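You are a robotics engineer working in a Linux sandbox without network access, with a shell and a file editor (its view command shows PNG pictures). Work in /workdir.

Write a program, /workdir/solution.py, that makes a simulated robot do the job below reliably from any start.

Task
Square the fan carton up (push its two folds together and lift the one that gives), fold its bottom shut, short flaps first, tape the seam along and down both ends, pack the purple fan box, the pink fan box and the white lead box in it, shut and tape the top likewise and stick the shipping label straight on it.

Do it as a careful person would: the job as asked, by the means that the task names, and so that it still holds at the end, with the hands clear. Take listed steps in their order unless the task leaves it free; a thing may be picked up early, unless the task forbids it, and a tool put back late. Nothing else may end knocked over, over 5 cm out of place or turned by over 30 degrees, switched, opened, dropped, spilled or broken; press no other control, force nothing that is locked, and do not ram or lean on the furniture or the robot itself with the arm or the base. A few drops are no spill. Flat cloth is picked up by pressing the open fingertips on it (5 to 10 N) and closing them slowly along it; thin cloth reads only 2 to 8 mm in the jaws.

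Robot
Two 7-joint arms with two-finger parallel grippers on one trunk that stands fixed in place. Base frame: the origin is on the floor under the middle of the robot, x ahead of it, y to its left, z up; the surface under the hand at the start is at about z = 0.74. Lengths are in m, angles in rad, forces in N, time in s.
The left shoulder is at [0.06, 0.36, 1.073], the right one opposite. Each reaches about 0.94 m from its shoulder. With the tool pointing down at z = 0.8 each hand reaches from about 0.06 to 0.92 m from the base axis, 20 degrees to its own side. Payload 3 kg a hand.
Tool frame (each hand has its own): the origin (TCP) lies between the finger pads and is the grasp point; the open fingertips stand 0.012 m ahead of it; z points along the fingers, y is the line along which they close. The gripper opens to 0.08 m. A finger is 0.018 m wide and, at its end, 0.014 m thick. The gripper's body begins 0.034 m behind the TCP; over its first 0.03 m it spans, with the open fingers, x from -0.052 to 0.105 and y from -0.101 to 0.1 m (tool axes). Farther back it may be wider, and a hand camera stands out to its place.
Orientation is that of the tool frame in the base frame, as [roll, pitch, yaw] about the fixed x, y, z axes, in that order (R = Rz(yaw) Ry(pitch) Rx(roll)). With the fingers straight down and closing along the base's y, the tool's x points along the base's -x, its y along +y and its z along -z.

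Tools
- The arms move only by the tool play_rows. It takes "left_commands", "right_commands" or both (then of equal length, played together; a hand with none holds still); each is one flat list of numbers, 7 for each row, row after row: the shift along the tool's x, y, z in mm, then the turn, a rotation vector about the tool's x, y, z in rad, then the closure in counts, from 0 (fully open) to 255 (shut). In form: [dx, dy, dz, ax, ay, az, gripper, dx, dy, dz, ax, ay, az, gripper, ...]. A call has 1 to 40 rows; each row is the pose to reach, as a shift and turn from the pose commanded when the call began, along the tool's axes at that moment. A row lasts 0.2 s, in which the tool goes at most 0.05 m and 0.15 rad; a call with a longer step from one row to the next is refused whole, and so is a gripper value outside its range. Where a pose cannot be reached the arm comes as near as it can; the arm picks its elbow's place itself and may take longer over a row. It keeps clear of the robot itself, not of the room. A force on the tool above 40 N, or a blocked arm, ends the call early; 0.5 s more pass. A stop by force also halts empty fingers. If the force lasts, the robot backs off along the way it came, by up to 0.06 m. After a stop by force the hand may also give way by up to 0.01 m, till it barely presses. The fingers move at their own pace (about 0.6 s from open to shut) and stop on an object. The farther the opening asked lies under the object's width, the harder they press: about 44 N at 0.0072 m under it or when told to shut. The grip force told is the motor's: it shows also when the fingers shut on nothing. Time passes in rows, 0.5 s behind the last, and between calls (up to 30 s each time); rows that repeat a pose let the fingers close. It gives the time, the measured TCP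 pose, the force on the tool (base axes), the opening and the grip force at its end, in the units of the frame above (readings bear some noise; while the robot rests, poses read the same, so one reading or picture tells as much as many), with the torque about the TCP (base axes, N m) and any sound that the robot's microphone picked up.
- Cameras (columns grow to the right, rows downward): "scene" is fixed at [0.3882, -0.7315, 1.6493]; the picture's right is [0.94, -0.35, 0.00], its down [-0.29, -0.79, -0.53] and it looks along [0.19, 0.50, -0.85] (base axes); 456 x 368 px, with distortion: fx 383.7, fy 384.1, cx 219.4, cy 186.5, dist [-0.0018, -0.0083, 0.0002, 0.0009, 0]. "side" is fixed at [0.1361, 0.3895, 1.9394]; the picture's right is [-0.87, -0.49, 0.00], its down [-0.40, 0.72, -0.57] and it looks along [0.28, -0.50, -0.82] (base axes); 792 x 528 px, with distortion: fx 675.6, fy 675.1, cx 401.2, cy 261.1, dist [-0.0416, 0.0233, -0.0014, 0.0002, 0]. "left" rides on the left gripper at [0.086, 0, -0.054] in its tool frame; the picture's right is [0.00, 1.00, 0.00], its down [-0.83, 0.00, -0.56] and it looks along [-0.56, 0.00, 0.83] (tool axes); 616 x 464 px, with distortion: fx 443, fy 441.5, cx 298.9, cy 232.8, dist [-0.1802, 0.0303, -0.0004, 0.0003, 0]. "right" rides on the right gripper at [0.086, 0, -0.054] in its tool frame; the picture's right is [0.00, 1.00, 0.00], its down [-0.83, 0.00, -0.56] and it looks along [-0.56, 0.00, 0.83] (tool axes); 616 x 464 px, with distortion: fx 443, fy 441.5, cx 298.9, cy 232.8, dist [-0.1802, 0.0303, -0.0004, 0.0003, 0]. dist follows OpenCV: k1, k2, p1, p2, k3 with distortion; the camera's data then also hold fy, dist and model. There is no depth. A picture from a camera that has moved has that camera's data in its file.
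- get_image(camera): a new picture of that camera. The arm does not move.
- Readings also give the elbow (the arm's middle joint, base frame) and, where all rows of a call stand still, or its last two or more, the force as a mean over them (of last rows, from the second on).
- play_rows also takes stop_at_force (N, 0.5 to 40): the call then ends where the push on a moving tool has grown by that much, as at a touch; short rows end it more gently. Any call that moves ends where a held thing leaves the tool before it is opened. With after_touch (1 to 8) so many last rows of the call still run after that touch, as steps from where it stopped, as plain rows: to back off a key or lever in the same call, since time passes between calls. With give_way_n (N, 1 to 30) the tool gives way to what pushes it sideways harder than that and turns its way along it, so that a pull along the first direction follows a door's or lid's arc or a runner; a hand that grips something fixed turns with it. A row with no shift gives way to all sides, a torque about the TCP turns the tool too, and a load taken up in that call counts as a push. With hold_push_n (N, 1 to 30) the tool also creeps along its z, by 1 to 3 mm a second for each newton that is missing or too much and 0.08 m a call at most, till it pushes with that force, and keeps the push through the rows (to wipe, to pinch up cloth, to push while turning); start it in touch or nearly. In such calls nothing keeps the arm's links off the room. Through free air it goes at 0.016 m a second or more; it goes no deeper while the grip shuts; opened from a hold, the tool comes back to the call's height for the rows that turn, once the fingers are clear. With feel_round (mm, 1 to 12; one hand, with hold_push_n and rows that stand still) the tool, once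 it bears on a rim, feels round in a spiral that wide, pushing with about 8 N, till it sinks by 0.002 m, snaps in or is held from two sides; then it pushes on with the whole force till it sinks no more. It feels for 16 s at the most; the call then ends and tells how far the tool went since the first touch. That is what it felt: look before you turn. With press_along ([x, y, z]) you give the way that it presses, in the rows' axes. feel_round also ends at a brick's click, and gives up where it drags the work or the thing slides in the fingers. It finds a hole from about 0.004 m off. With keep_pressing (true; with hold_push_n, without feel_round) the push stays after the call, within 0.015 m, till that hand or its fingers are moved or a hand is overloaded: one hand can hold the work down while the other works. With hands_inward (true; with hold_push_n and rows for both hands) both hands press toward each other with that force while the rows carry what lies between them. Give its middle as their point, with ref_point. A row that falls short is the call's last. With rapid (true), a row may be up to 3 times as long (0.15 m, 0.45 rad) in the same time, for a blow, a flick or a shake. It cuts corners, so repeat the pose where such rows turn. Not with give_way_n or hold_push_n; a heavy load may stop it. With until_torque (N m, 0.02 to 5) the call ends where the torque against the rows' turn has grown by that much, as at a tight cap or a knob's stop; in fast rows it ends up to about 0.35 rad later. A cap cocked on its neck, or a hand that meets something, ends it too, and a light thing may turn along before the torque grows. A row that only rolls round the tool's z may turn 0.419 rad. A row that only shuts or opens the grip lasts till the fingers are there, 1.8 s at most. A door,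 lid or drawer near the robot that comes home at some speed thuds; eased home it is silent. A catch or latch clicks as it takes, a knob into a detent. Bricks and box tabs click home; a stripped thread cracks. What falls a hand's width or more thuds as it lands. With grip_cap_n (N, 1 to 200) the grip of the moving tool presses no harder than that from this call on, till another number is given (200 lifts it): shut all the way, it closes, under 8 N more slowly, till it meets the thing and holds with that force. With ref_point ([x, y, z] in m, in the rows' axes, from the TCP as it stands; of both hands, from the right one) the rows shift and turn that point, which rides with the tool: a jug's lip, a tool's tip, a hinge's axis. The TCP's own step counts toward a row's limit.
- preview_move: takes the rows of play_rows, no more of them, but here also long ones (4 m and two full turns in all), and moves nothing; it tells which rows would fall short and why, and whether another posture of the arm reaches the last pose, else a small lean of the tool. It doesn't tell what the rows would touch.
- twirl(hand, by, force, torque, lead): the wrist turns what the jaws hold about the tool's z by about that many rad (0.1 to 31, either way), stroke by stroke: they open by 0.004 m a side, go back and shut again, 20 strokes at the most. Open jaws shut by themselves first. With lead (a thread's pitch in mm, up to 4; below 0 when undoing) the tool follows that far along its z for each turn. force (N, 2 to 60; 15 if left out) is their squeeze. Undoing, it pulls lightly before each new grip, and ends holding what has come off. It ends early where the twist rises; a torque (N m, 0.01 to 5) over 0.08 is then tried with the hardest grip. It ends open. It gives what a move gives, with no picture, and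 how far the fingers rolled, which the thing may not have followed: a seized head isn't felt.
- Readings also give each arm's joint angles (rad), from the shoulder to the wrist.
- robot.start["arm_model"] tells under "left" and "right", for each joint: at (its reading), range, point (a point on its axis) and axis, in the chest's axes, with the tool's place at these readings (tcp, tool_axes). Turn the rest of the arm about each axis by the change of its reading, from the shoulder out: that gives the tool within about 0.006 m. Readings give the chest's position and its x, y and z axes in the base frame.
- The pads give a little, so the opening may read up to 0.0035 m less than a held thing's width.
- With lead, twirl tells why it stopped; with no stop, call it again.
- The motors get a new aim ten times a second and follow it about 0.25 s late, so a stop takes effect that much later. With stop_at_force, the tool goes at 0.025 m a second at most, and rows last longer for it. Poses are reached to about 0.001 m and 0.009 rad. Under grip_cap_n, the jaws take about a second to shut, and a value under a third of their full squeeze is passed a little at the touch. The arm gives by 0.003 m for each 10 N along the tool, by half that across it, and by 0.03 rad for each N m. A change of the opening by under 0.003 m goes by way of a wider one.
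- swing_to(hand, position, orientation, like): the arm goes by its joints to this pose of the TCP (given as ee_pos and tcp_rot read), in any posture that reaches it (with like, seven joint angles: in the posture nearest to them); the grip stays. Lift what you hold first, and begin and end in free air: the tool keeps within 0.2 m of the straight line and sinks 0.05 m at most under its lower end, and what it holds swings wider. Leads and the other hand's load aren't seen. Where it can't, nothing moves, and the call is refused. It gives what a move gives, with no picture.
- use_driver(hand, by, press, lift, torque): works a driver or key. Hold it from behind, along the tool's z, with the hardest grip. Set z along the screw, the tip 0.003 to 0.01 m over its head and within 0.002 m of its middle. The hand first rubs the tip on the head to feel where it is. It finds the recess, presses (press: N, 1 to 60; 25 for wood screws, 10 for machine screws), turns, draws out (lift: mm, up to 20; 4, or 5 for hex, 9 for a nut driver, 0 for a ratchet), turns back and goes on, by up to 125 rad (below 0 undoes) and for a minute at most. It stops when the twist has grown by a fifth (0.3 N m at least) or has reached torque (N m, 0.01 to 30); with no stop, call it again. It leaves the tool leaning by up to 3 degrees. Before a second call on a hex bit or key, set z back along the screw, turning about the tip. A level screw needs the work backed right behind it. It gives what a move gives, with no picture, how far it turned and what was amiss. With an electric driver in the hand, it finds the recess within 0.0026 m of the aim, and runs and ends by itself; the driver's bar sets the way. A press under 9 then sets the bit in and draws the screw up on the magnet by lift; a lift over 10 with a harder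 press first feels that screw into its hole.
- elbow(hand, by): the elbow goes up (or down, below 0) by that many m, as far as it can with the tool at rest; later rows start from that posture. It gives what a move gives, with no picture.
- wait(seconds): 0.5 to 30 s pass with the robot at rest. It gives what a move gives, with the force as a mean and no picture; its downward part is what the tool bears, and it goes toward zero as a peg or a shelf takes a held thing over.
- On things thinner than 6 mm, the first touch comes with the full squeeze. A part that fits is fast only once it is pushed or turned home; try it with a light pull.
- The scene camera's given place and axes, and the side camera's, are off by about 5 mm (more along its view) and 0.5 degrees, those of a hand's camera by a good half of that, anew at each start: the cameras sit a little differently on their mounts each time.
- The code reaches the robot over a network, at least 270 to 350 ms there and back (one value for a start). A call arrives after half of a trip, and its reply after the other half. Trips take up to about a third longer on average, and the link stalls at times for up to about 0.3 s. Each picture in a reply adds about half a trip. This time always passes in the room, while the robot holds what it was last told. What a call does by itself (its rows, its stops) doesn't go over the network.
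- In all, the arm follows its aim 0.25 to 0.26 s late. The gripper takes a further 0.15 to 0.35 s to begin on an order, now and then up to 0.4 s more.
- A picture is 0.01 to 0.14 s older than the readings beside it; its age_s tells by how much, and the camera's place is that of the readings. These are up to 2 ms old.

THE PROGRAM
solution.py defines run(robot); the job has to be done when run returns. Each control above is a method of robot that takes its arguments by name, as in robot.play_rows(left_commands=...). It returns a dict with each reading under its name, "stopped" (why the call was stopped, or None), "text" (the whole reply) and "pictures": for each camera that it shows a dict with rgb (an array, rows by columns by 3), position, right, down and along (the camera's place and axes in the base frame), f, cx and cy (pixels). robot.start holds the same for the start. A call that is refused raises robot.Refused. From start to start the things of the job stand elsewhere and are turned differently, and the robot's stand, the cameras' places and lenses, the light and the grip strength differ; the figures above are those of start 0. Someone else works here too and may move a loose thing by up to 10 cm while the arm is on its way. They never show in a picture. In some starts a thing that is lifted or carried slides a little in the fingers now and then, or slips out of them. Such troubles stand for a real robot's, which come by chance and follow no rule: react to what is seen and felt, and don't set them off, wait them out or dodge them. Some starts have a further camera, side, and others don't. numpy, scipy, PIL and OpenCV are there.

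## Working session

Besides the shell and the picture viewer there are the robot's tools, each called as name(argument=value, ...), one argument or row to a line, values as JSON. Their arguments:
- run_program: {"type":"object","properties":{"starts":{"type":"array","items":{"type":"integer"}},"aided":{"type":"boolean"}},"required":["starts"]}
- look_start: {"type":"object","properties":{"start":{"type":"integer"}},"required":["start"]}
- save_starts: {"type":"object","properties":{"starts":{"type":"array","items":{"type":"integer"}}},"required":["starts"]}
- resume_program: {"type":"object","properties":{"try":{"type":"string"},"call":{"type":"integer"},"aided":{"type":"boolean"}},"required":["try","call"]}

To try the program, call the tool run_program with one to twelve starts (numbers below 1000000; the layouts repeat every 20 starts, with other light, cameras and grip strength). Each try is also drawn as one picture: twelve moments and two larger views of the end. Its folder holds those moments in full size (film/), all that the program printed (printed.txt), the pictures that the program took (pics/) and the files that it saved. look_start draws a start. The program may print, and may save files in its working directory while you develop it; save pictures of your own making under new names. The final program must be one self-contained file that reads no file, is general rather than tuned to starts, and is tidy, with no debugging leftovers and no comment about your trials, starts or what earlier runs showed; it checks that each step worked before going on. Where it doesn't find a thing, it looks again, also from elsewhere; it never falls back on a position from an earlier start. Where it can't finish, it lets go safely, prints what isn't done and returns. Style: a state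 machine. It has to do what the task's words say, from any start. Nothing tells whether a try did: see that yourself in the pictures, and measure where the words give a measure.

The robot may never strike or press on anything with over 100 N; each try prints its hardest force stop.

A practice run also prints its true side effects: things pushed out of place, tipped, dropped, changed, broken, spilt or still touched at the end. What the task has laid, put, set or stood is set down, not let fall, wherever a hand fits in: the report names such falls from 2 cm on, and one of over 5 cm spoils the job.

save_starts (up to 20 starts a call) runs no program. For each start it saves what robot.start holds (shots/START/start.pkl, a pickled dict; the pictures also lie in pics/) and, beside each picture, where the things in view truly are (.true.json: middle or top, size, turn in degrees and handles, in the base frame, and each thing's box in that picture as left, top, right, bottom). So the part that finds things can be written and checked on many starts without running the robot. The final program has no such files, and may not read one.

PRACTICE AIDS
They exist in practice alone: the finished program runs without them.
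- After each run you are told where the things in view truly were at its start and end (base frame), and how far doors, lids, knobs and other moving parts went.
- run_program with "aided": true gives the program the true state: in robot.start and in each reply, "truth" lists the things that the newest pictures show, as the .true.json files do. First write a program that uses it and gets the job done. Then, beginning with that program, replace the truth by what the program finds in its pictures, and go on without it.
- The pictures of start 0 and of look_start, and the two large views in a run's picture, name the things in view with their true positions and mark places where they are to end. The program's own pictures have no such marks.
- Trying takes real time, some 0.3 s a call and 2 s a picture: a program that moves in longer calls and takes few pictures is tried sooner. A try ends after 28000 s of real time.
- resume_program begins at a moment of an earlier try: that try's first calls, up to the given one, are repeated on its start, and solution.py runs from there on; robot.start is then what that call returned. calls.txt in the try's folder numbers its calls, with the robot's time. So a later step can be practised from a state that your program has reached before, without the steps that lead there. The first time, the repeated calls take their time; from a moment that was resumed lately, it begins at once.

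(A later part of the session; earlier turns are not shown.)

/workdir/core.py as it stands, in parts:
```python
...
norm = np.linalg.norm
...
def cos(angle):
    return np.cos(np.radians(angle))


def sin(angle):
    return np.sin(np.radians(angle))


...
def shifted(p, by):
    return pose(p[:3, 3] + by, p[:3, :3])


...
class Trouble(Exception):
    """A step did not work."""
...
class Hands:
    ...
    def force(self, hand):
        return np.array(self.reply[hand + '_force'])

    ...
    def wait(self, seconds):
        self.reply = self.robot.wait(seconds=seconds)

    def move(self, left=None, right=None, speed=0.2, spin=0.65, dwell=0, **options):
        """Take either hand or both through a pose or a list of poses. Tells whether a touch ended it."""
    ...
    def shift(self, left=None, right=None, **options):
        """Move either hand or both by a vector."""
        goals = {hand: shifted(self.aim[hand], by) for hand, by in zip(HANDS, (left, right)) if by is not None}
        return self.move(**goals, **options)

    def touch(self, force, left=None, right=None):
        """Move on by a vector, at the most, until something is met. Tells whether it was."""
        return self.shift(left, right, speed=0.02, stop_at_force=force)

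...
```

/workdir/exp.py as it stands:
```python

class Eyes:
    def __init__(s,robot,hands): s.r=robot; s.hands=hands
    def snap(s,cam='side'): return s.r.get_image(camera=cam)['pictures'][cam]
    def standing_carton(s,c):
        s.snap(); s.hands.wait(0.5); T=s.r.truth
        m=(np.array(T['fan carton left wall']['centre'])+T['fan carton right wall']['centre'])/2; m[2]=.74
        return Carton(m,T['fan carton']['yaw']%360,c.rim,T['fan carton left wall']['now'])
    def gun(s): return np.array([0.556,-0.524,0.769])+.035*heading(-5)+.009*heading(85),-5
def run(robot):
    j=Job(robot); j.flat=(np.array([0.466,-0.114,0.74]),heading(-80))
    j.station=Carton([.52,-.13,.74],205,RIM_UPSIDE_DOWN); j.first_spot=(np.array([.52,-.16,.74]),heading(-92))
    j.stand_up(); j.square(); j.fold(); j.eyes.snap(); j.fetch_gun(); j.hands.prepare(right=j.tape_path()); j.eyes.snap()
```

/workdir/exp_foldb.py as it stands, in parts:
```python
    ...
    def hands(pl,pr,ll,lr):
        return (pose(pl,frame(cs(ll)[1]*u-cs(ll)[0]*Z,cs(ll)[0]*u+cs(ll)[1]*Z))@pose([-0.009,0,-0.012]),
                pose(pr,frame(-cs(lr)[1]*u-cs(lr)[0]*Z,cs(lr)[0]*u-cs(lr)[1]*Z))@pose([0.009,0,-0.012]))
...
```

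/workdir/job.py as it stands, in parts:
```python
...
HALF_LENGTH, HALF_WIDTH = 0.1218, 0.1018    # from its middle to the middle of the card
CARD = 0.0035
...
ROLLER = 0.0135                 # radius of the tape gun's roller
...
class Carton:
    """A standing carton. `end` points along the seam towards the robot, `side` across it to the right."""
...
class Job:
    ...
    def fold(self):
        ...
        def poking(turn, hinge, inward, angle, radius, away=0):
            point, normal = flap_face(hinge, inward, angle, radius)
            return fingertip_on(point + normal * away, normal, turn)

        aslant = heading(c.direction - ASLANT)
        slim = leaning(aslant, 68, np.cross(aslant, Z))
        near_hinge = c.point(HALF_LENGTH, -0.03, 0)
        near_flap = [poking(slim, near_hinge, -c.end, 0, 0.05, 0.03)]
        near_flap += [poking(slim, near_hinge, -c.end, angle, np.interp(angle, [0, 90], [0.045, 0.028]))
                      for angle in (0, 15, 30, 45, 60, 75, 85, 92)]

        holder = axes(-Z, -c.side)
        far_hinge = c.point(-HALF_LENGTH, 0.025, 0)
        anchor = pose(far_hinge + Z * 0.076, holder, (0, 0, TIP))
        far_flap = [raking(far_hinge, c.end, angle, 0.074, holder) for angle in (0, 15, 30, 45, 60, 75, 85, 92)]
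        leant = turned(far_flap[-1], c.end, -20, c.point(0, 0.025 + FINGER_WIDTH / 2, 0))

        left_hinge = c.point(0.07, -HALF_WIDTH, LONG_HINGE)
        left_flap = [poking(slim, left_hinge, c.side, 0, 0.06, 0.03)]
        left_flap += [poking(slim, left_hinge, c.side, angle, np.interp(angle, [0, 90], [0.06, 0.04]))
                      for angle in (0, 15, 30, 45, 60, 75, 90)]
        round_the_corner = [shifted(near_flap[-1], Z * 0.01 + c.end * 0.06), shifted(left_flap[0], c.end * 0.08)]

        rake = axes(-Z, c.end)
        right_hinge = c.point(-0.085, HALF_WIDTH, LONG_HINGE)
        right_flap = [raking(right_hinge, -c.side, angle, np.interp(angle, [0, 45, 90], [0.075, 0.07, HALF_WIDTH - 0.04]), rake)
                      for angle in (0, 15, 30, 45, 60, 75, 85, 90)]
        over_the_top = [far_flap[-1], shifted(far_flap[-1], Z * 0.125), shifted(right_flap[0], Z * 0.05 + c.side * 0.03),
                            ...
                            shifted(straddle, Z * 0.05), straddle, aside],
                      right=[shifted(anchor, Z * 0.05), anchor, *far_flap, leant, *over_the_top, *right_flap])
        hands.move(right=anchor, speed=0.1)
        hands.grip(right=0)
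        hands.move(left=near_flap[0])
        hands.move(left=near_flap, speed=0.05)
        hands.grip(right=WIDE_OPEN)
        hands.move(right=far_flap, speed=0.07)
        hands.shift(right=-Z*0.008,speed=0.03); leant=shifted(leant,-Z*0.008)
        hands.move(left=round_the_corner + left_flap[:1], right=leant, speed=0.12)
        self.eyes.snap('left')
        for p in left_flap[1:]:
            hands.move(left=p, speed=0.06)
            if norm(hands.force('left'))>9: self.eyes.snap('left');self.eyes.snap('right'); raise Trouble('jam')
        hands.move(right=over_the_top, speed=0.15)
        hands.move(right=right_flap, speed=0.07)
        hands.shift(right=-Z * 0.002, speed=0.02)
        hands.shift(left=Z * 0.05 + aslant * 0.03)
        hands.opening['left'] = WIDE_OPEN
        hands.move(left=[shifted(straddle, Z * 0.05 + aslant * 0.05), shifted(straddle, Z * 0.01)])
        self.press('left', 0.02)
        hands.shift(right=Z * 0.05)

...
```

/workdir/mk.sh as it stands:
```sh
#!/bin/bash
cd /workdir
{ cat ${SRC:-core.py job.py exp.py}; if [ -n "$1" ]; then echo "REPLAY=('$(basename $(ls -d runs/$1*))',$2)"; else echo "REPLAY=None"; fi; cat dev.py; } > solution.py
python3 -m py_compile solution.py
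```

```bash
cd /workdir && ls runs/025_start6/pics | tail -30
```

```text
059_left.json
059_left.png
064_left.json
064_left.png
065_right.json
065_right.png
066_side.json
066_side.png
```

```bash
cd /workdir && cat mont.py | head -30; ./mont.py out 2 700 runs/025_start6/pics/059_left.png runs/025_start6/pics/064_left.png runs/025_start6/pics/065_right.png runs/025_start6/pics/066_side.png && python3 trace.py 025 2>&1 | tail -22
```

```text
#!/usr/bin/env python3
"""mont.py out cols width files..."""
import sys,cv2,numpy as np,os
out,cols,w=sys.argv[1],int(sys.argv[2]),int(sys.argv[3]); ims=[]
for f in sys.argv[4:]:
    crop=None
    if '@' in f: f,c=f.split('@'); crop=list(map(int,c.split(',')))
    im=cv2.imread(f.rstrip('~'))
    if f.endswith('~'): im=im[::-1,::-1].copy()
    if crop: im=im[crop[1]:crop[3],crop[0]:crop[2]]
    im=cv2.resize(im,(w,int(im.shape[0]*w/im.shape[1])),interpolation=cv2.INTER_AREA if w<im.shape[1] else cv2.INTER_CUBIC)
    cv2.putText(im,os.path.basename(f)[:-4],(3,14),0,0.5,(0,255,255),1); ims.append(im)
h=max(i.shape[0] for i in ims); ims=[np.vstack([i,np.zeros((h-i.shape[0],w,3),np.uint8)]) for i in ims]
while len(ims)%cols: ims.append(np.zeros_like(ims[0]))
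cv2.imwrite('/workdir/v/'+out+'.jpg',np.vstack([np.hstack(ims[i:i+cols]) for i in range(0,len(ims),cols)]),[1,92])
22 move(**stages[1], speed=0.1)| L F0,0,0 g50 R F-0,-0,-1 g50 
23 grip(left=0, right=0)| L F-2,2,-0 g3 R F1,-2,0 g3 | lw=115 c434,-79,891/-143/90 
24 move(**{hand: [stage[hand] for sta| L F-1,2,0 g3 R F0,-1,-1 g3 | lw=88 c483,-36,901/-155/90 
25 move(**stages[-1], speed=0.04)| L F-2,1,4 g3 R F-1,0,1 g3 | lw=88 c483,-36,891/-155/90 
26 grip(left=0.04, right=0.04)| L F-0,-0,0 g40 R F-1,0,0 g40 
27 shift(left=Z * 0.04, right=Z * 0.0| L F1,1,-1 g40 R F-1,0,-1 g40 
29 wait s.snap(); s.wait(0.5); T=s.r.truth| 
30 prepare(left=[shifted(near_flap[0]| L F-0,0,0 g0 R F1,0,1 g50 
31 swing prepare(left=[shifted(near_flap[0]| L F1,1,-0 g0 
32 swing prepare(left=[shifted(near_flap[0]| R F0,-0,0 g50 
33 prepare(left=[shifted(near_flap[0]| L F0,0,1 g0 R F-0,-0,-0 g50 
34 move(right=anchor, speed=0.1)| R F1,-0,0 g50 
35 grip(right=0)| R F1,-1,1 g4 
36 move(left=near_flap[0])| L F-1,0,1 g0 
37 move(left=near_flap, speed=0.05)| L F2,3,13 g0 | lw=88 c484,-35,892/-155/90 
38 grip(right=WIDE_OPEN)| L F2,0,8 g0 R F-0,0,1 g80 | lw=88 c483,-35,892/-156/90 
39 move(right=far_flap, speed=0.07)| R F3,2,6 g80 | lbf=88 lw=89 c484,-36,892/-156/90 
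40 shift(right=-Z*0.008,speed=0.03); | R F1,0,7 g80 | lbf=94 lw=89 c485,-36,891/-156/90 
41 move(left=round_the_corner + left_| L F-0,-0,0 g0 R F2,0,7 g80 | bbf=-5 lbf=94 lw=89 c485,-36,891/-156/90 
43 move(left=p, speed=0.06)| L F-0,0,-0 g0 R F1,0,7 g80 
44 move(left=p, speed=0.06)| L F-2,5,3 g0 R F3,-3,6 g80 | bbf=-5 fbf=13 lbf=94 lw=89 c486,-38,891/-156/90 
45 move(left=p, speed=0.06)| L F-3,5,8 g0 R F2,-5,6 g80 | bbf=-4 btf=3 fbf=22 lbf=94 lw=89 c486,-39,891/-156/90 
```

View /workdir/v/out.jpg

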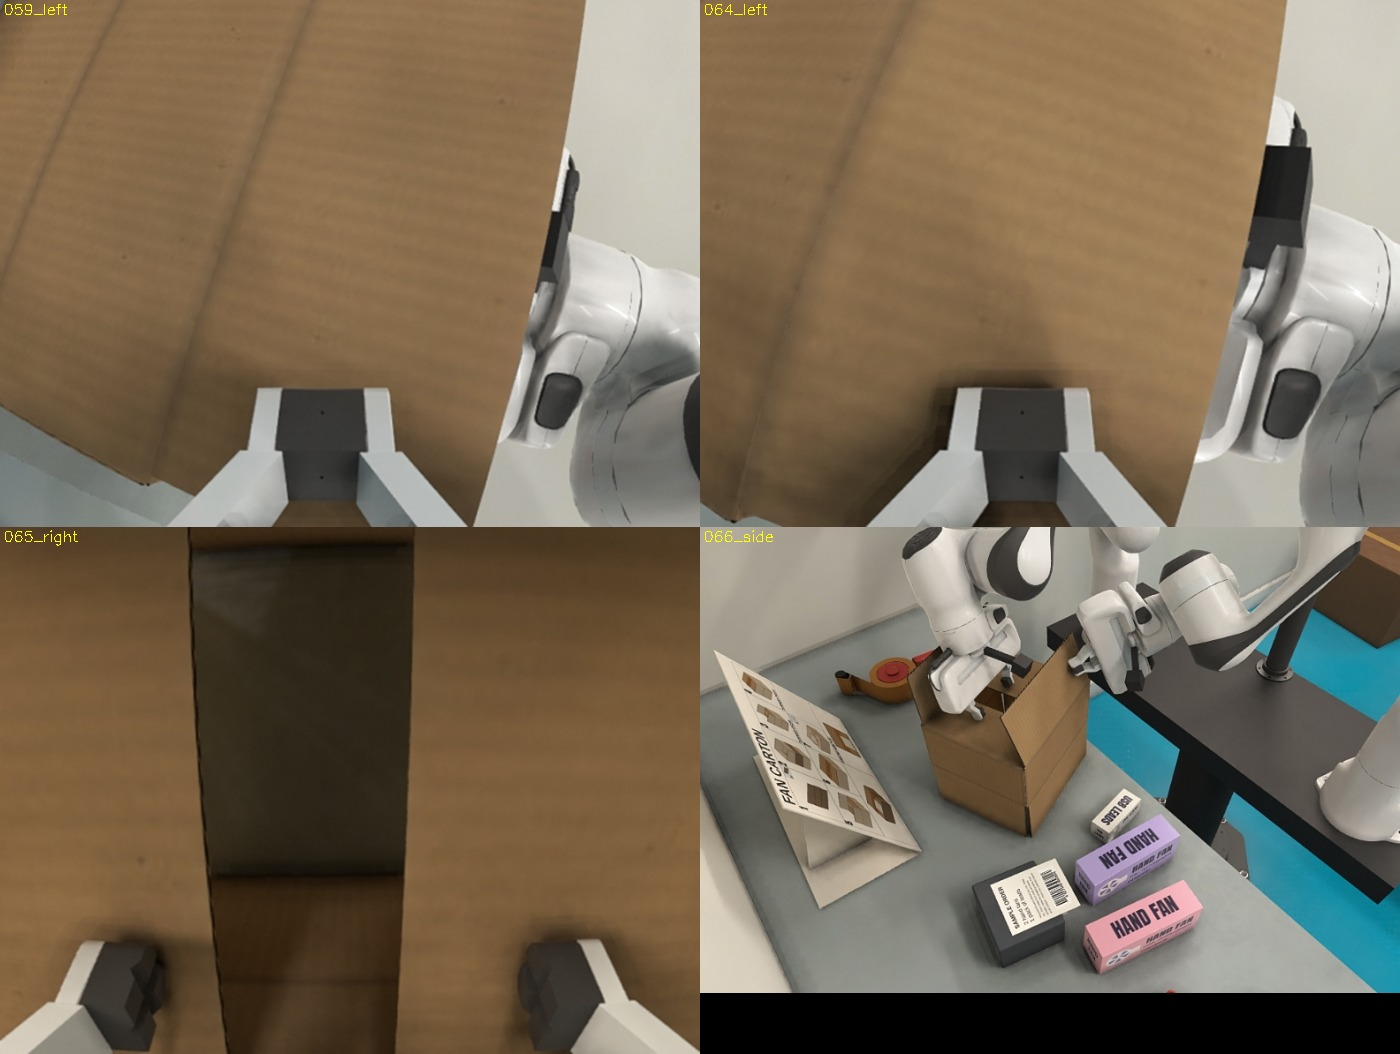

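```bash
cd /workdir && python3 - <<'E'
s=open('job.py').read()
s=s.replace("""        hands.shift(right=-Z*0.008,speed=0.03); leant=shifted(leant,-Z*0.008)
""","")
s=s.replace("for angle in (0, 15, 30, 45, 60, 75, 85, 92)]\n        leant","for angle in (0, 15, 30, 45, 60, 75, 88, 98)]\n        leant")
s=s.replace("""        self.eyes.snap('left')
        for p in left_flap[1:]:
            hands.move(left=p, speed=0.06)
            if norm(hands.force('left'))>9: self.eyes.snap('left');self.eyes.snap('right'); raise Trouble('jam')
""","""        for p in left_flap[1:]:
            hands.move(left=p, speed=0.06)
""")
s=s.replace("left_flap = [poking(slim, left_hinge, c.side, 0, 0.06, 0.03)]","left_flap = [poking(slim, left_hinge, c.side, 0, 0.08, 0.03)]")
s=s.replace("np.interp(angle, [0, 90], [0.06, 0.04])","np.interp(angle, [0, 45, 90], [0.08, 0.075, 0.05])")
open('job.py','w').write(s)
E
cat dev.py; cat trace.py; ./mk.sh 024 38
```

```text
_run=run
def run(robot):
    import pickle, builtins, sys, linecache, traceback
    np.set_printoptions(precision=4, suppress=True, linewidth=160)
    class Proxy:
        def __init__(s):
            s.Refused=robot.Refused; s.old=[]; s.f=open('log.pkl','wb'); s.n=0; s.truth={}
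            if REPLAY:
                with open('/workdir/runs/%s/log.pkl'%REPLAY[0],'rb') as f:
                    for i in range(REPLAY[1]+1): s.old.append(pickle.load(f))
                s.start=pickle.loads(s.old[0][2])
            else: s.start=robot.start
            s.keep('start',{},s.start)
        def keep(s,name,kw,r):
            f=sys._getframe(2); where=[]
            while f:
                if type(f.f_locals.get('self')).__name__ not in('Hands','Arm') and f.f_code.co_name not in('run','<module>') and f.f_globals is globals(): where.append((f.f_code.co_name,f.f_lineno))
                f=f.f_back
            if isinstance(r,dict):
                for t in r.get('truth',[]): s.truth[t['name']]=t
            pickle.dump((name,dict(kw,where=where),pickle.dumps(r)),s.f); s.f.flush()
        def __getattr__(s,name):
            def call(**kw):
                s.n+=1
                if s.n<len(s.old):
                    nm,k,r=s.old[s.n]; r=pickle.loads(r)
                    if nm!=name: raise SystemExit('replay diverged at %d: %s was %s'%(s.n,name,nm))
                    for a in kw:
                        if a.endswith('commands') and (a not in k or len(k[a])!=len(kw[a]) or np.abs(np.array(k[a])-kw[a]).max()>0.05): _print('replay differs at',s.n)
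                else:
                    try: r=getattr(robot,name)(**kw)
                    except robot.Refused as e: r=str(e)
                s.keep(name,kw,r)
                if isinstance(r,str): raise robot.Refused(r)
                return r
            return call
    _print=builtins.print
    px=Proxy()
    def quiet(*a,**k):
        if px.n>=len(px.old): _print('#%d'%px.n,*a,**k)
    globals()['print']=quiet
    try: _run(px)
    except (Trouble,robot.Refused) as e:
        print('ABORT',e)
        try: px.get_image(camera='side')
        except robot.Refused: pass
"""trace.py RUN [from to] [q]"""
import sys,glob,pickle,re,numpy as np
def load(run):
    d=glob.glob('/workdir/runs/%s*'%run)[0]; f=open(d+'/log.pkl','rb'); out=[]
    while True:
        try: n,kw,r=pickle.load(f)
        except EOFError: return d,out
        out.append((n,kw,pickle.loads(r)))
if __name__=='__main__':
    d,L=load(sys.argv[1]); src=open(d+'/solution.py').read().split('\n'); a=[int(x) for x in sys.argv[2:] if x.lstrip('-').isdigit()]; a=(a+[0,10**6][len(a):]); T={}; last=''
    if a[0]<0: a[0]+=len(L)
    for i,(n,kw,r) in enumerate(L):
        if isinstance(r,dict):
            for t in r.get('truth',[]): T[t['name']]=t
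        if not a[0]<=i<=a[1] or n=='start': continue
        w=kw.get('where',[]); line=src[w[0][1]-1].strip().replace('hands.','').replace('self.','')[:34] if w else ''
        if isinstance(r,str): print(i,n,line,'REFUSED',r); continue
        if n=='get_image':
            if 'p' in sys.argv[2:]: print(i,'pic',kw['camera'])
            continue
        o='%d %s%s|'%(i,'' if n=='play_rows' else n[:5]+' ',line)
        for h in('left','right'):
            if h+'_commands' in kw or kw.get('hand')==h or np.linalg.norm(r[h+'_force'])>2.5:
                o+=' %s F%s g%.0f'%(h[0].upper(),','.join('%.0f'%x for x in r[h+'_force']),r[h+'_finger_gap']*1000)
                if 'x' in sys.argv[2:]: o+=' '+','.join('%.0f'%(x*1000) for x in r[h+'_ee_pos'])
                if 'q' in sys.argv[2:]: o+=' q'+','.join('%.1f'%x for x in r[h+'_joint angles'])
                if 'm' in sys.argv[2:]: o+=' M'+','.join('%.2f'%x for x in r[h+'_moment'])
        s=' '.join(''.join(w[0] for w in k.split()[2:])+'=%.0f'%t['now'] for k,t in sorted(T.items()) if abs(t.get('now',0))>2.5 and 'back wall' not in k and 'right wall' not in k)
        if 'fan carton' in T: c=T['fan carton']; s+=' c%s/%d/%d'%(','.join('%.0f'%(x*1000) for x in c['centre']),c['yaw'],c['tilt'])
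        if s!=last: o+=' | '+s; last=s
        ex=[l for l in r['text'].split('\n') if not l.startswith(('t:','left_','right_','chest','left joints','right joints','stops so far','head'))]
        print(o,' '.join('TOUCH' if 'as much as was asked' in l else '!!'+l[:170] for l in ex))
```

resume_program(
  try="024_start6",
  call=38,
  aided=true,
)

```text
start 6: the program ran to its end; ended at 156 s after 28 calls; force stops 0; side effects: pk carton back bottom is still touched; pk carton front bottom is still touched; pk gun is still touched; picture: runs/026_start6/film.png
truly, at the start (base frame, m): fan carton middle [0.466, -0.114, 0.742], turned -80.0 degrees; purple fan box middle [0.504, 0.168, 0.778], turned -97.0 degrees; fan carton inside top [0.422, -0.122, 0.843], turned -80.0 degrees; pink fan box middle [0.569, 0.271, 0.778], turned 77.0 degrees; white lead box middle [0.448, 0.082, 0.76], turned -79.0 degrees; shipping label middle [0.679, 0.138, 0.815], turned -103.0 degrees; fan carton back top flap middle [0.601, -0.292, 0.753], turned to 0.0 degrees (shut 90.0, open 0.0); label feeder middle [0.704, 0.132, 0.777], turned -103.0 degrees; leaflet middle [0.853, -0.303, 0.873], turned -93.0 degrees; fan carton back wall middle [0.502, -0.31, 0.753], turned to 178.0 degrees (shut 90.0, open 0.0); fan carton front top flap middle [0.566, -0.096, 0.742], turned to 0.0 degrees (shut 90.0, open 0.0); fan carton left top flap middle [0.558, -0.077, 0.749], turned to 0.0 degrees (shut 90.0, open 0.0); new impeller middle [0.523, 0.465, 0.752], turned -90.0 degrees; fan carton left wall middle [0.462, -0.094, 0.749], turned to 2.0 degrees (shut 90.0, open 0.0); red scrap tray middle [0.648, 0.425, 0.755], turned -90.0 degrees; fan carton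 back bottom flap middle [0.402, -0.328, 0.753], turned to 0.0 degrees (shut 90.0, open 0.0)
truly, at the end (base frame, m): fan carton middle [0.487, -0.043, 0.891], turned -156.0 degrees; purple fan box middle [0.504, 0.168, 0.778], turned -97.0 degrees; fan carton inside top [0.528, -0.136, 0.936], turned -156.0 degrees; pink fan box middle [0.569, 0.271, 0.778], turned 77.0 degrees; white lead box middle [0.448, 0.082, 0.76], turned -79.0 degrees; shipping label middle [0.679, 0.138, 0.815], turned -103.0 degrees; fan carton right bottom flap middle [0.462, -0.166, 0.938], turned to 89.7 degrees (shut 90.0, open 0.0); red tape gun middle [0.711, -0.045, 1.134], turned 170.0 degrees; fan carton right wall middle [0.415, -0.186, 0.891], turned to 89.0 degrees (shut 90.0, open 0.0); fan carton front bottom flap middle [0.507, -0.09, 0.945], turned to 86.9 degrees (shut 90.0, open 0.0); fan carton back bottom flap middle [0.546, -0.184, 0.944], turned to 87.7 degrees (shut 90.0, open 0.0); fan carton left bottom flap middle [0.591, -0.107, 0.938], turned to 89.7 degrees (shut 90.0, open 0.0); fan carton right top flap middle [0.415, -0.186, 0.794], turned to -0.0 degrees (shut 90.0, open 0.0); fan carton front top flap middle [0.486, -0.041, 0.79], turned to -2.1 degrees (shut 90.0, open 0.0); fan carton left wall middle [0.638, -0.088, 0.891], turned to 89.0 degrees (shut 90.0, open 0.0); fan carton left top flap middle [0.638, -0.088, 0.794], turned to 0.0 degrees (shut 90.0, open 0.0)
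truly, parts that move: fan carton back top flap turns from 90 (shut) to 0 (open) degrees: 0 at the start, 0 to 6.2 on the way, 5.1 at the end; fan carton back wall turns from 90 (shut) to 0 (open) degrees: 178 at the start, 90.7 to 178 on the way, 91 at the end; fan carton front top flap turns from 90 (shut) to 0 (open) degrees: 0 at the start, -4 to 1 on the way, -2.1 at the end; fan carton left top flap turns from 90 (shut) to 0 (open) degrees: 0 at the start, 0 to 0 on the way, 0 at the end; fan carton left wall turns from 90 (shut) to 0 (open) degrees: 2 at the start, 2 to 89.3 on the way, 89 at the end; fan carton back bottom flap turns from 90 (shut) to 0 (open) degrees: 0 at the start, -4.3 to 87.7 on the way, 87.7 at the end; fan carton left bottom flap turns from 90 (shut) to 0 (open) degrees: 0.6 at the start, 0.6 to 93.9 on the way, 89.7 at the end; fan carton right bottom flap turns from 90 (shut) to 0 (open) degrees: 80.2 at the start, 80.2 to 93.7 on the way, 89.7 at the end
```

```bash
cd /workdir && python3 trace.py 026 38 200; ls runs/026_start6/pics; ./mont.py out 2 790 runs/026_start6/pics/*side.png
```

```text
38 grip(right=WIDE_OPEN)| L F2,0,8 g0 R F-0,0,1 g80 | lw=88 c483,-35,892/-156/90 
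39 move(right=far_flap, speed=0.07)| R F3,2,7 g80 | lbf=94 lw=89 rbf=94 c485,-35,891/-156/90 
40 move(left=round_the_corner + left_| L F-0,-0,1 g0 R F1,1,7 g80 | bbf=-4 lbf=93 lw=89 rbf=92 c484,-34,891/-156/90 
41 move(left=p, speed=0.06)| L F-0,0,0 g0 R F0,-1,7 g80 
42 move(left=p, speed=0.06)| L F-1,5,1 g0 R F2,-4,6 g80 | bbf=-4 fbf=15 lbf=93 lw=89 rbf=92 c484,-36,892/-156/90 
43 move(left=p, speed=0.06)| L F-2,5,2 g0 R F2,-4,6 g80 | bbf=-3 fbf=26 lbf=93 lw=89 rbf=92 c485,-39,891/-156/90 
44 move(left=p, speed=0.06)| L F-1,5,4 g0 R F2,-2,4 g80 | btf=3 fbf=41 lbf=93 lw=89 rbf=92 c484,-40,891/-156/90 
45 move(left=p, speed=0.06)| L F-0,1,9 g0 R F0,-0,6 g80 | fbf=55 lbf=93 lw=89 rbf=92 c484,-38,891/-156/90 
46 move(left=p, speed=0.06)| L F-5,3,20 g0 R F2,-5,6 g80 | btf=3 fbf=64 lbf=93 lw=89 rbf=92 c485,-41,891/-156/90 
47 move(left=p, speed=0.06)| L F-10,0,26 g0 R F2,-4,5 g80 | btf=4 fbf=75 lbf=93 lw=89 rbf=92 c485,-42,891/-156/90 
48 move(right=over_the_top, speed=0.1| L F-9,-4,20 g0 R F-0,-0,-1 g80 | btf=4 fbf=77 ftf=-3 lbf=89 lw=89 rbf=89 c487,-44,891/-156/90 
49 move(right=right_flap, speed=0.07)| L F-10,-3,13 g0 R F-1,-0,7 g79 | bbf=83 btf=4 fbf=81 ftf=-4 lbf=90 lw=89 rbf=90 c488,-46,891/-156/90 
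50 shift(right=-Z * 0.002, speed=0.02| L F-8,-1,10 g0 R F-0,-1,9 g79 | bbf=85 btf=4 fbf=83 ftf=-4 lbf=90 lw=89 rbf=90 c488,-46,891/-156/90 
51 shift(left=Z * 0.05 + aslant * 0.0| L F-0,-1,0 g0 R F-1,1,9 g80 | bbf=86 btf=6 fbf=84 ftf=-3 lbf=90 lw=89 rbf=90 c487,-45,891/-156/90 
52 move(left=[shifted(straddle, Z * 0| L F0,1,0 g80 R F-2,1,9 g80 
53 touch(5, **{hand: -Z * depth})| L F-2,0,3 g80 R F-1,0,4 g80 | bbf=87 btf=6 fbf=86 lbf=90 lw=89 rbf=90 c487,-44,891/-156/90 TOUCH
54 shift(**{hand: -Z * 0.003}, speed=| L F-2,-0,6 g80 | bbf=88 btf=6 fbf=87 lbf=90 lw=89 rbf=90 c487,-44,891/-156/90 
55 shift(right=Z * 0.05)| L F-1,3,7 g80 R F0,0,-1 g80 | bbf=87 btf=6 fbf=87 lbf=90 lw=89 rbf=90 c487,-43,891/-156/90 
57 prepare(right=[shifted(grip, Z * 0| L F-2,2,6 g80 R F-1,0,-0 g52 | bbf=88 btf=5 fbf=87 lbf=90 lw=89 rbf=90 c487,-43,891/-156/90 
58 swing prepare(right=[shifted(grip, Z * 0| L F-1,2,7 g80 R F-0,0,0 g52 
59 prepare(right=[shifted(grip, Z * 0| L F-1,2,6 g80 R F-0,0,1 g52 
60 move(right=grip, speed=0.1)| L F-2,1,7 g80 R F-1,0,-0 g52 
61 grip(right=0)| L F-1,0,6 g80 R F4,-0,1 g22 
62 shift(right=Z * 0.08, speed=0.08)| L F-0,-1,6 g80 R F-0,0,-4 g22 
63 | L F-1,0,6 g80 R F1,-0,-4 g22 
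64 swing | L F-1,1,6 g80 R F-0,0,-4 g22 
65 | L F-2,0,7 g80 R F0,-0,-4 g22 
077_side.json
077_side.png
090_side.json
090_side.png
```

View /workdir/v/out.jpg

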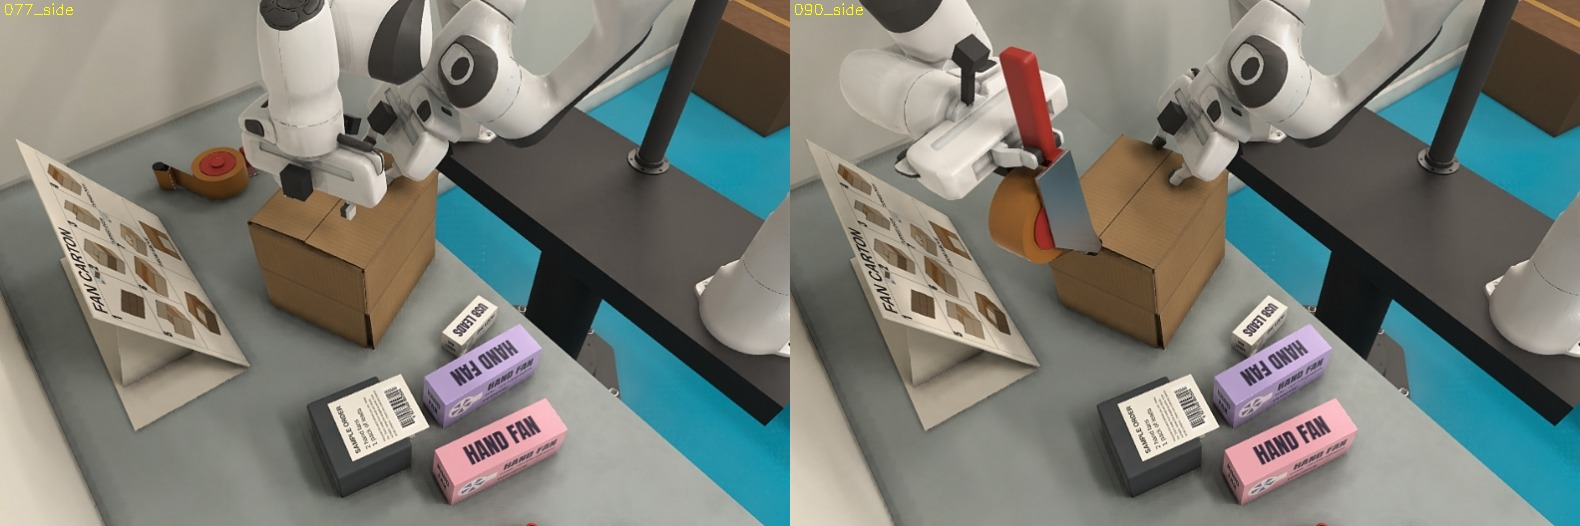

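```bash
cd /workdir
cat >> exp.py <<'E'
    tape_test(j)
def tape_test(j):
    h=j.hands; T=j.eyes.r.truth
    j.eyes.snap(); h.wait(.5)
    c=j.carton; m=np.array(T['fan carton inside top']['centre']); m[2]=.74
    print(m,c.middle); c=j.carton=Carton(m,c.direction,c.rim)
    out = HALF_LENGTH + CARD / 2 + ROLLER
    G=j.gun_pose
    h.move(right=[G(-out-.015,.03,0),G(-out-.015,-.06,0)],speed=.08)
    print(h.touch(4,right=c.end*.025))
    d=(h.aim['right'][:3,3]-G(-out,-.06,0)[:3,3])@c.end; print('wall at',d)
    j.eyes.snap('side')
    o=out-d-.001
    h.move(right=G(-o,-.03,0),speed=.03)
    h.move(right=G(-o,-.005,0),speed=.03)
    j.eyes.snap('side')
    r=ROLLER-.002
    h.move(right=[G(-o+r-r*cos(a),r*sin(a),0) for a in (0,30,60,90)],speed=.03)
    h.move(right=G(-.08,r,0),speed=.03)
    h.move(right=G(-.02,r,0),speed=.03)
    j.eyes.snap('side');j.eyes.snap('scene');j.eyes.snap('right');j.eyes.snap('left')
E
./mk.sh 026 66
```

```text
(no output)
```

resume_program(
  try="026_start6",
  call=66,
  aided=true,
)

```text
start 6: the program crashed; ended at 158 s after 2 calls; force stops 0; side effects: pk carton back bottom is still touched; pk carton front bottom is still touched; pk gun is still touched; picture: runs/027_start6/film.png
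truly, at the start (base frame, m): fan carton middle [0.466, -0.114, 0.742], turned -80.0 degrees; purple fan box middle [0.504, 0.168, 0.778], turned -97.0 degrees; fan carton inside top [0.422, -0.122, 0.843], turned -80.0 degrees; pink fan box middle [0.569, 0.271, 0.778], turned 77.0 degrees; white lead box middle [0.448, 0.082, 0.76], turned -79.0 degrees; shipping label middle [0.679, 0.138, 0.815], turned -103.0 degrees; fan carton back top flap middle [0.601, -0.292, 0.753], turned to 0.0 degrees (shut 90.0, open 0.0); label feeder middle [0.704, 0.132, 0.777], turned -103.0 degrees; leaflet middle [0.853, -0.303, 0.873], turned -93.0 degrees; fan carton back wall middle [0.502, -0.31, 0.753], turned to 178.0 degrees (shut 90.0, open 0.0); fan carton front top flap middle [0.566, -0.096, 0.742], turned to 0.0 degrees (shut 90.0, open 0.0); fan carton left top flap middle [0.558, -0.077, 0.749], turned to 0.0 degrees (shut 90.0, open 0.0); new impeller middle [0.523, 0.465, 0.752], turned -90.0 degrees; fan carton left wall middle [0.462, -0.094, 0.749], turned to 2.0 degrees (shut 90.0, open 0.0); red scrap tray middle [0.648, 0.425, 0.755], turned -90.0 degrees; fan carton back bottom flap middle [0.402, -0.328, 0.753], turned to 0.0 degrees (shut 90.0, open 0.0)
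truly, at the end (base frame, m): fan carton middle [0.487, -0.043, 0.891], turned -156.0 degrees; purple fan box middle [0.504, 0.168, 0.778], turned -97.0 degrees; fan carton inside top [0.528, -0.136, 0.936], turned -156.0 degrees; pink fan box middle [0.569, 0.271, 0.778], turned 77.0 degrees; white lead box middle [0.448, 0.082, 0.76], turned -79.0 degrees; shipping label middle [0.679, 0.138, 0.815], turned -103.0 degrees; fan carton right bottom flap middle [0.462, -0.166, 0.938], turned to 89.7 degrees (shut 90.0, open 0.0); red tape gun middle [0.711, -0.044, 1.133], turned 136.0 degrees; fan carton right wall middle [0.415, -0.186, 0.891], turned to 88.8 degrees (shut 90.0, open 0.0); fan carton front bottom flap middle [0.508, -0.089, 0.945], turned to 86.7 degrees (shut 90.0, open 0.0); fan carton back bottom flap middle [0.546, -0.184, 0.944], turned to 87.4 degrees (shut 90.0, open 0.0); fan carton left bottom flap middle [0.591, -0.107, 0.938], turned to 89.7 degrees (shut 90.0, open 0.0); fan carton right top flap middle [0.415, -0.186, 0.794], turned to -0.0 degrees (shut 90.0, open 0.0); fan carton front top flap middle [0.486, -0.041, 0.79], turned to -1.5 degrees (shut 90.0, open 0.0); fan carton left wall middle [0.638, -0.087, 0.891], turned to 88.8 degrees (shut 90.0, open 0.0); fan carton left top flap middle [0.638, -0.087, 0.794], turned to 0.0 degrees (shut 90.0, open 0.0)
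truly, parts that move: fan carton back top flap turns from 90 (shut) to 0 (open) degrees: 0 at the start, 0 to 5.9 on the way, 4.8 at the end; fan carton back wall turns from 90 (shut) to 0 (open) degrees: 178 at the start, 90.9 to 178 on the way, 91.2 at the end; fan carton front top flap turns from 90 (shut) to 0 (open) degrees: 0 at the start, -3.2 to 1.1 on the way, -1.5 at the end; fan carton left top flap turns from 90 (shut) to 0 (open) degrees: 0 at the start, 0 to 0 on the way, 0 at the end; fan carton left wall turns from 90 (shut) to 0 (open) degrees: 2 at the start, 2 to 89.1 on the way, 88.8 at the end; fan carton back bottom flap turns from 90 (shut) to 0 (open) degrees: 0 at the start, -4.6 to 87.4 on the way, 87.4 at the end; fan carton left bottom flap turns from 90 (shut) to 0 (open) degrees: 0.6 at the start, 0.6 to 93.9 on the way, 89.7 at the end; fan carton right bottom flap turns from 90 (shut) to 0 (open) degrees: 80.2 at the start, 80.2 to 93.7 on the way, 89.7 at the end
Traceback (most recent call last):
  File "solution.py", line 614, in run
    try: _run(px)
         ~~~~^^^^
  File "solution.py", line 550, in run
    tape_test(j)
    ~~~~~~~~~^^^
  File "solution.py", line 554, in tape_test
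    c=j.carton; m=np.array(T['fan carton inside top']['centre']); m[2]=.74
                           ~^^^^^^^^^^^^^^^^^^^^^^^^^
KeyError: 'fan carton inside top'
```

```bash
cd /workdir && sed -i "s/m=np.array(T\['fan carton inside top'\]\['centre'\]); m\[2\]=.74/m=np.array([.528,-.137,.74])/" exp.py && ./mk.sh 026 66
```

```text
(no output)
```

resume_program(
  try="026_start6",
  call=66,
  aided=true,
)

```text
start 6: the program ran to its end; ended at 177 s after 15 calls; force stops 0; side effects: pk carton back bottom is still touched; pk carton front bottom is still touched; pk gun is still touched; picture: runs/028_start6/film.png
truly, at the start (base frame, m): fan carton middle [0.466, -0.114, 0.742], turned -80.0 degrees; purple fan box middle [0.504, 0.168, 0.778], turned -97.0 degrees; fan carton inside top [0.422, -0.122, 0.843], turned -80.0 degrees; pink fan box middle [0.569, 0.271, 0.778], turned 77.0 degrees; white lead box middle [0.448, 0.082, 0.76], turned -79.0 degrees; shipping label middle [0.679, 0.138, 0.815], turned -103.0 degrees; fan carton back top flap middle [0.601, -0.292, 0.753], turned to 0.0 degrees (shut 90.0, open 0.0); label feeder middle [0.704, 0.132, 0.777], turned -103.0 degrees; leaflet middle [0.853, -0.303, 0.873], turned -93.0 degrees; fan carton back wall middle [0.502, -0.31, 0.753], turned to 178.0 degrees (shut 90.0, open 0.0); fan carton front top flap middle [0.566, -0.096, 0.742], turned to 0.0 degrees (shut 90.0, open 0.0); fan carton left top flap middle [0.558, -0.077, 0.749], turned to 0.0 degrees (shut 90.0, open 0.0); new impeller middle [0.523, 0.465, 0.752], turned -90.0 degrees; fan carton left wall middle [0.462, -0.094, 0.749], turned to 2.0 degrees (shut 90.0, open 0.0); red scrap tray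 middle [0.648, 0.425, 0.755], turned -90.0 degrees; fan carton back bottom flap middle [0.402, -0.328, 0.753], turned to 0.0 degrees (shut 90.0, open 0.0)
truly, at the end (base frame, m): fan carton middle [0.481, -0.047, 0.896], turned -158.0 degrees; purple fan box middle [0.504, 0.168, 0.778], turned -97.0 degrees; fan carton inside top [0.519, -0.142, 0.941], turned -158.0 degrees; pink fan box middle [0.569, 0.271, 0.778], turned 77.0 degrees; white lead box middle [0.448, 0.082, 0.76], turned -79.0 degrees; shipping label middle [0.679, 0.138, 0.815], turned -103.0 degrees; fan carton right bottom flap middle [0.453, -0.169, 0.94], turned to 89.6 degrees (shut 90.0, open 0.0); red tape gun middle [0.613, -0.099, 1.107], turned 25.0 degrees; fan carton right wall middle [0.408, -0.188, 0.891], turned to 90.3 degrees (shut 90.0, open 0.0); fan carton front bottom flap middle [0.499, -0.095, 0.95], turned to 86.3 degrees (shut 90.0, open 0.0); fan carton back bottom flap middle [0.539, -0.189, 0.951], turned to 85.5 degrees (shut 90.0, open 0.0); fan carton left bottom flap middle [0.585, -0.115, 0.946], turned to 89.6 degrees (shut 90.0, open 0.0); fan carton back wall middle [0.56, -0.235, 0.896], turned to 89.7 degrees (shut 90.0, open 0.0); fan carton right top flap middle [0.412, -0.186, 0.794], turned to -0.0 degrees (shut 90.0, open 0.0); fan carton front top flap middle [0.485, -0.045, 0.795], turned to -0.8 degrees (shut 90.0, open 0.0); fan carton left wall middle [0.633, -0.095, 0.901], turned to 90.3 degrees (shut 90.0, open 0.0)
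truly, parts that move: fan carton back top flap turns from 90 (shut) to 0 (open) degrees: 0 at the start, 0 to 0 on the way, 0 at the end; fan carton back wall turns from 90 (shut) to 0 (open) degrees: 178 at the start, 89.7 to 178 on the way, 89.7 at the end; fan carton front top flap turns from 90 (shut) to 0 (open) degrees: 0 at the start, -1.5 to 0 on the way, -0.8 at the end; fan carton left top flap turns from 90 (shut) to 0 (open) degrees: 0 at the start, 0 to 0 on the way, 0 at the end; fan carton left wall turns from 90 (shut) to 0 (open) degrees: 2 at the start, 2 to 90.3 on the way, 90.3 at the end; fan carton back bottom flap turns from 90 (shut) to 0 (open) degrees: 0 at the start, 0 to 87.4 on the way, 85.5 at the end; fan carton right bottom flap turns from 90 (shut) to 0 (open) degrees: 89.7 at the start, 89.5 to 89.7 on the way, 89.6 at the end; fan carton right wall turns from 90 (shut) to 0 (open) degrees: 88.8 at the start, 88.8 to 90.3 on the way, 90.3 at the end
#68 [ 0.528 -0.137  0.74 ] [ 0.5225 -0.1305  0.74  ]
#70 True
#70 wall at 0.00523949272592739
```

```bash
cd /workdir && python3 trace.py 028 66 200 x m; cat runs/028_start6/printed.txt; ./mont.py out 3 600 runs/028_start6/pics/*.png
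```

```text
68 wait j.eyes.snap(); h.wait(.5)| L F-0,1,6 g80 446,-160,962 M0.07,0.00,-0.01 R F-1,0,-4 g22 695,-51,1175 M-0.03,0.07,0.02 | bbf=87 btf=5 fbf=87 lbf=90 lw=89 rbf=90 c487,-43,891/-156/90 
69 h.move(right=[G(-out-.015,.03,0),G| L F-0,1,6 g80 446,-160,962 M0.07,0.00,0.05 R F-0,-0,-5 g22 695,-60,1067 M-0.06,0.06,-0.01 
70 print(h.touch(4,right=c.end*.025))| L F-1,1,5 g80 446,-160,965 M0.03,0.00,0.03 R F2,1,-4 g22 677,-67,1067 M0.12,-0.35,-0.02 | bbf=86 btf=5 fbf=85 lbf=90 lw=89 rbf=90 c487,-43,891/-156/90 TOUCH
72 h.move(right=G(-o,-.03,0),speed=.0| L F-2,1,5 g80 445,-160,965 M0.05,0.02,0.07 R F4,0,-5 g22 677,-67,1098 M0.19,-0.56,-0.04 | bbf=86 btf=5 fbf=85 lbf=90 lw=89 rbf=90 c486,-43,892/-156/90 !!heard: rip
73 h.move(right=G(-o,-.005,0),speed=.| L F-2,0,5 g80 445,-161,965 M0.00,0.01,0.07 R F3,2,-5 g22 676,-67,1122 M0.18,-0.50,-0.03 !!heard: rip
75 h.move(right=[G(-o+r-r*cos(a),r*si| L F-3,-0,6 g80 445,-161,966 M0.02,0.04,-0.01 R F4,2,-3 g22 667,-72,1140 M0.17,-0.77,-0.01 | bbf=85 btf=5 fbf=85 lbf=90 lw=90 rbf=90 c485,-45,893/-157/90 
76 h.move(right=G(-.08,r,0),speed=.03| L F-2,-0,6 g79 445,-161,965 M0.05,-0.03,0.03 R F6,3,-1 g26 631,-89,1141 M0.57,-1.11,-0.04 | bbf=86 btf=5 fbf=85 lbf=90 lw=90 rbf=90 c485,-46,893/-157/90 
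77 h.move(right=G(-.02,r,0),speed=.03| L F-4,-1,6 g79 444,-162,966 M0.05,0.04,0.07 R F9,4,-1 g33 578,-115,1140 M0.82,-1.72,-0.06 | bbf=86 btf=5 fbf=86 lbf=90 lw=90 rbf=90 c481,-47,896/-158/90 
#68 [ 0.528 -0.137  0.74 ] [ 0.5225 -0.1305  0.74  ]
#70 True
#70 wall at 0.00523949272592739
```

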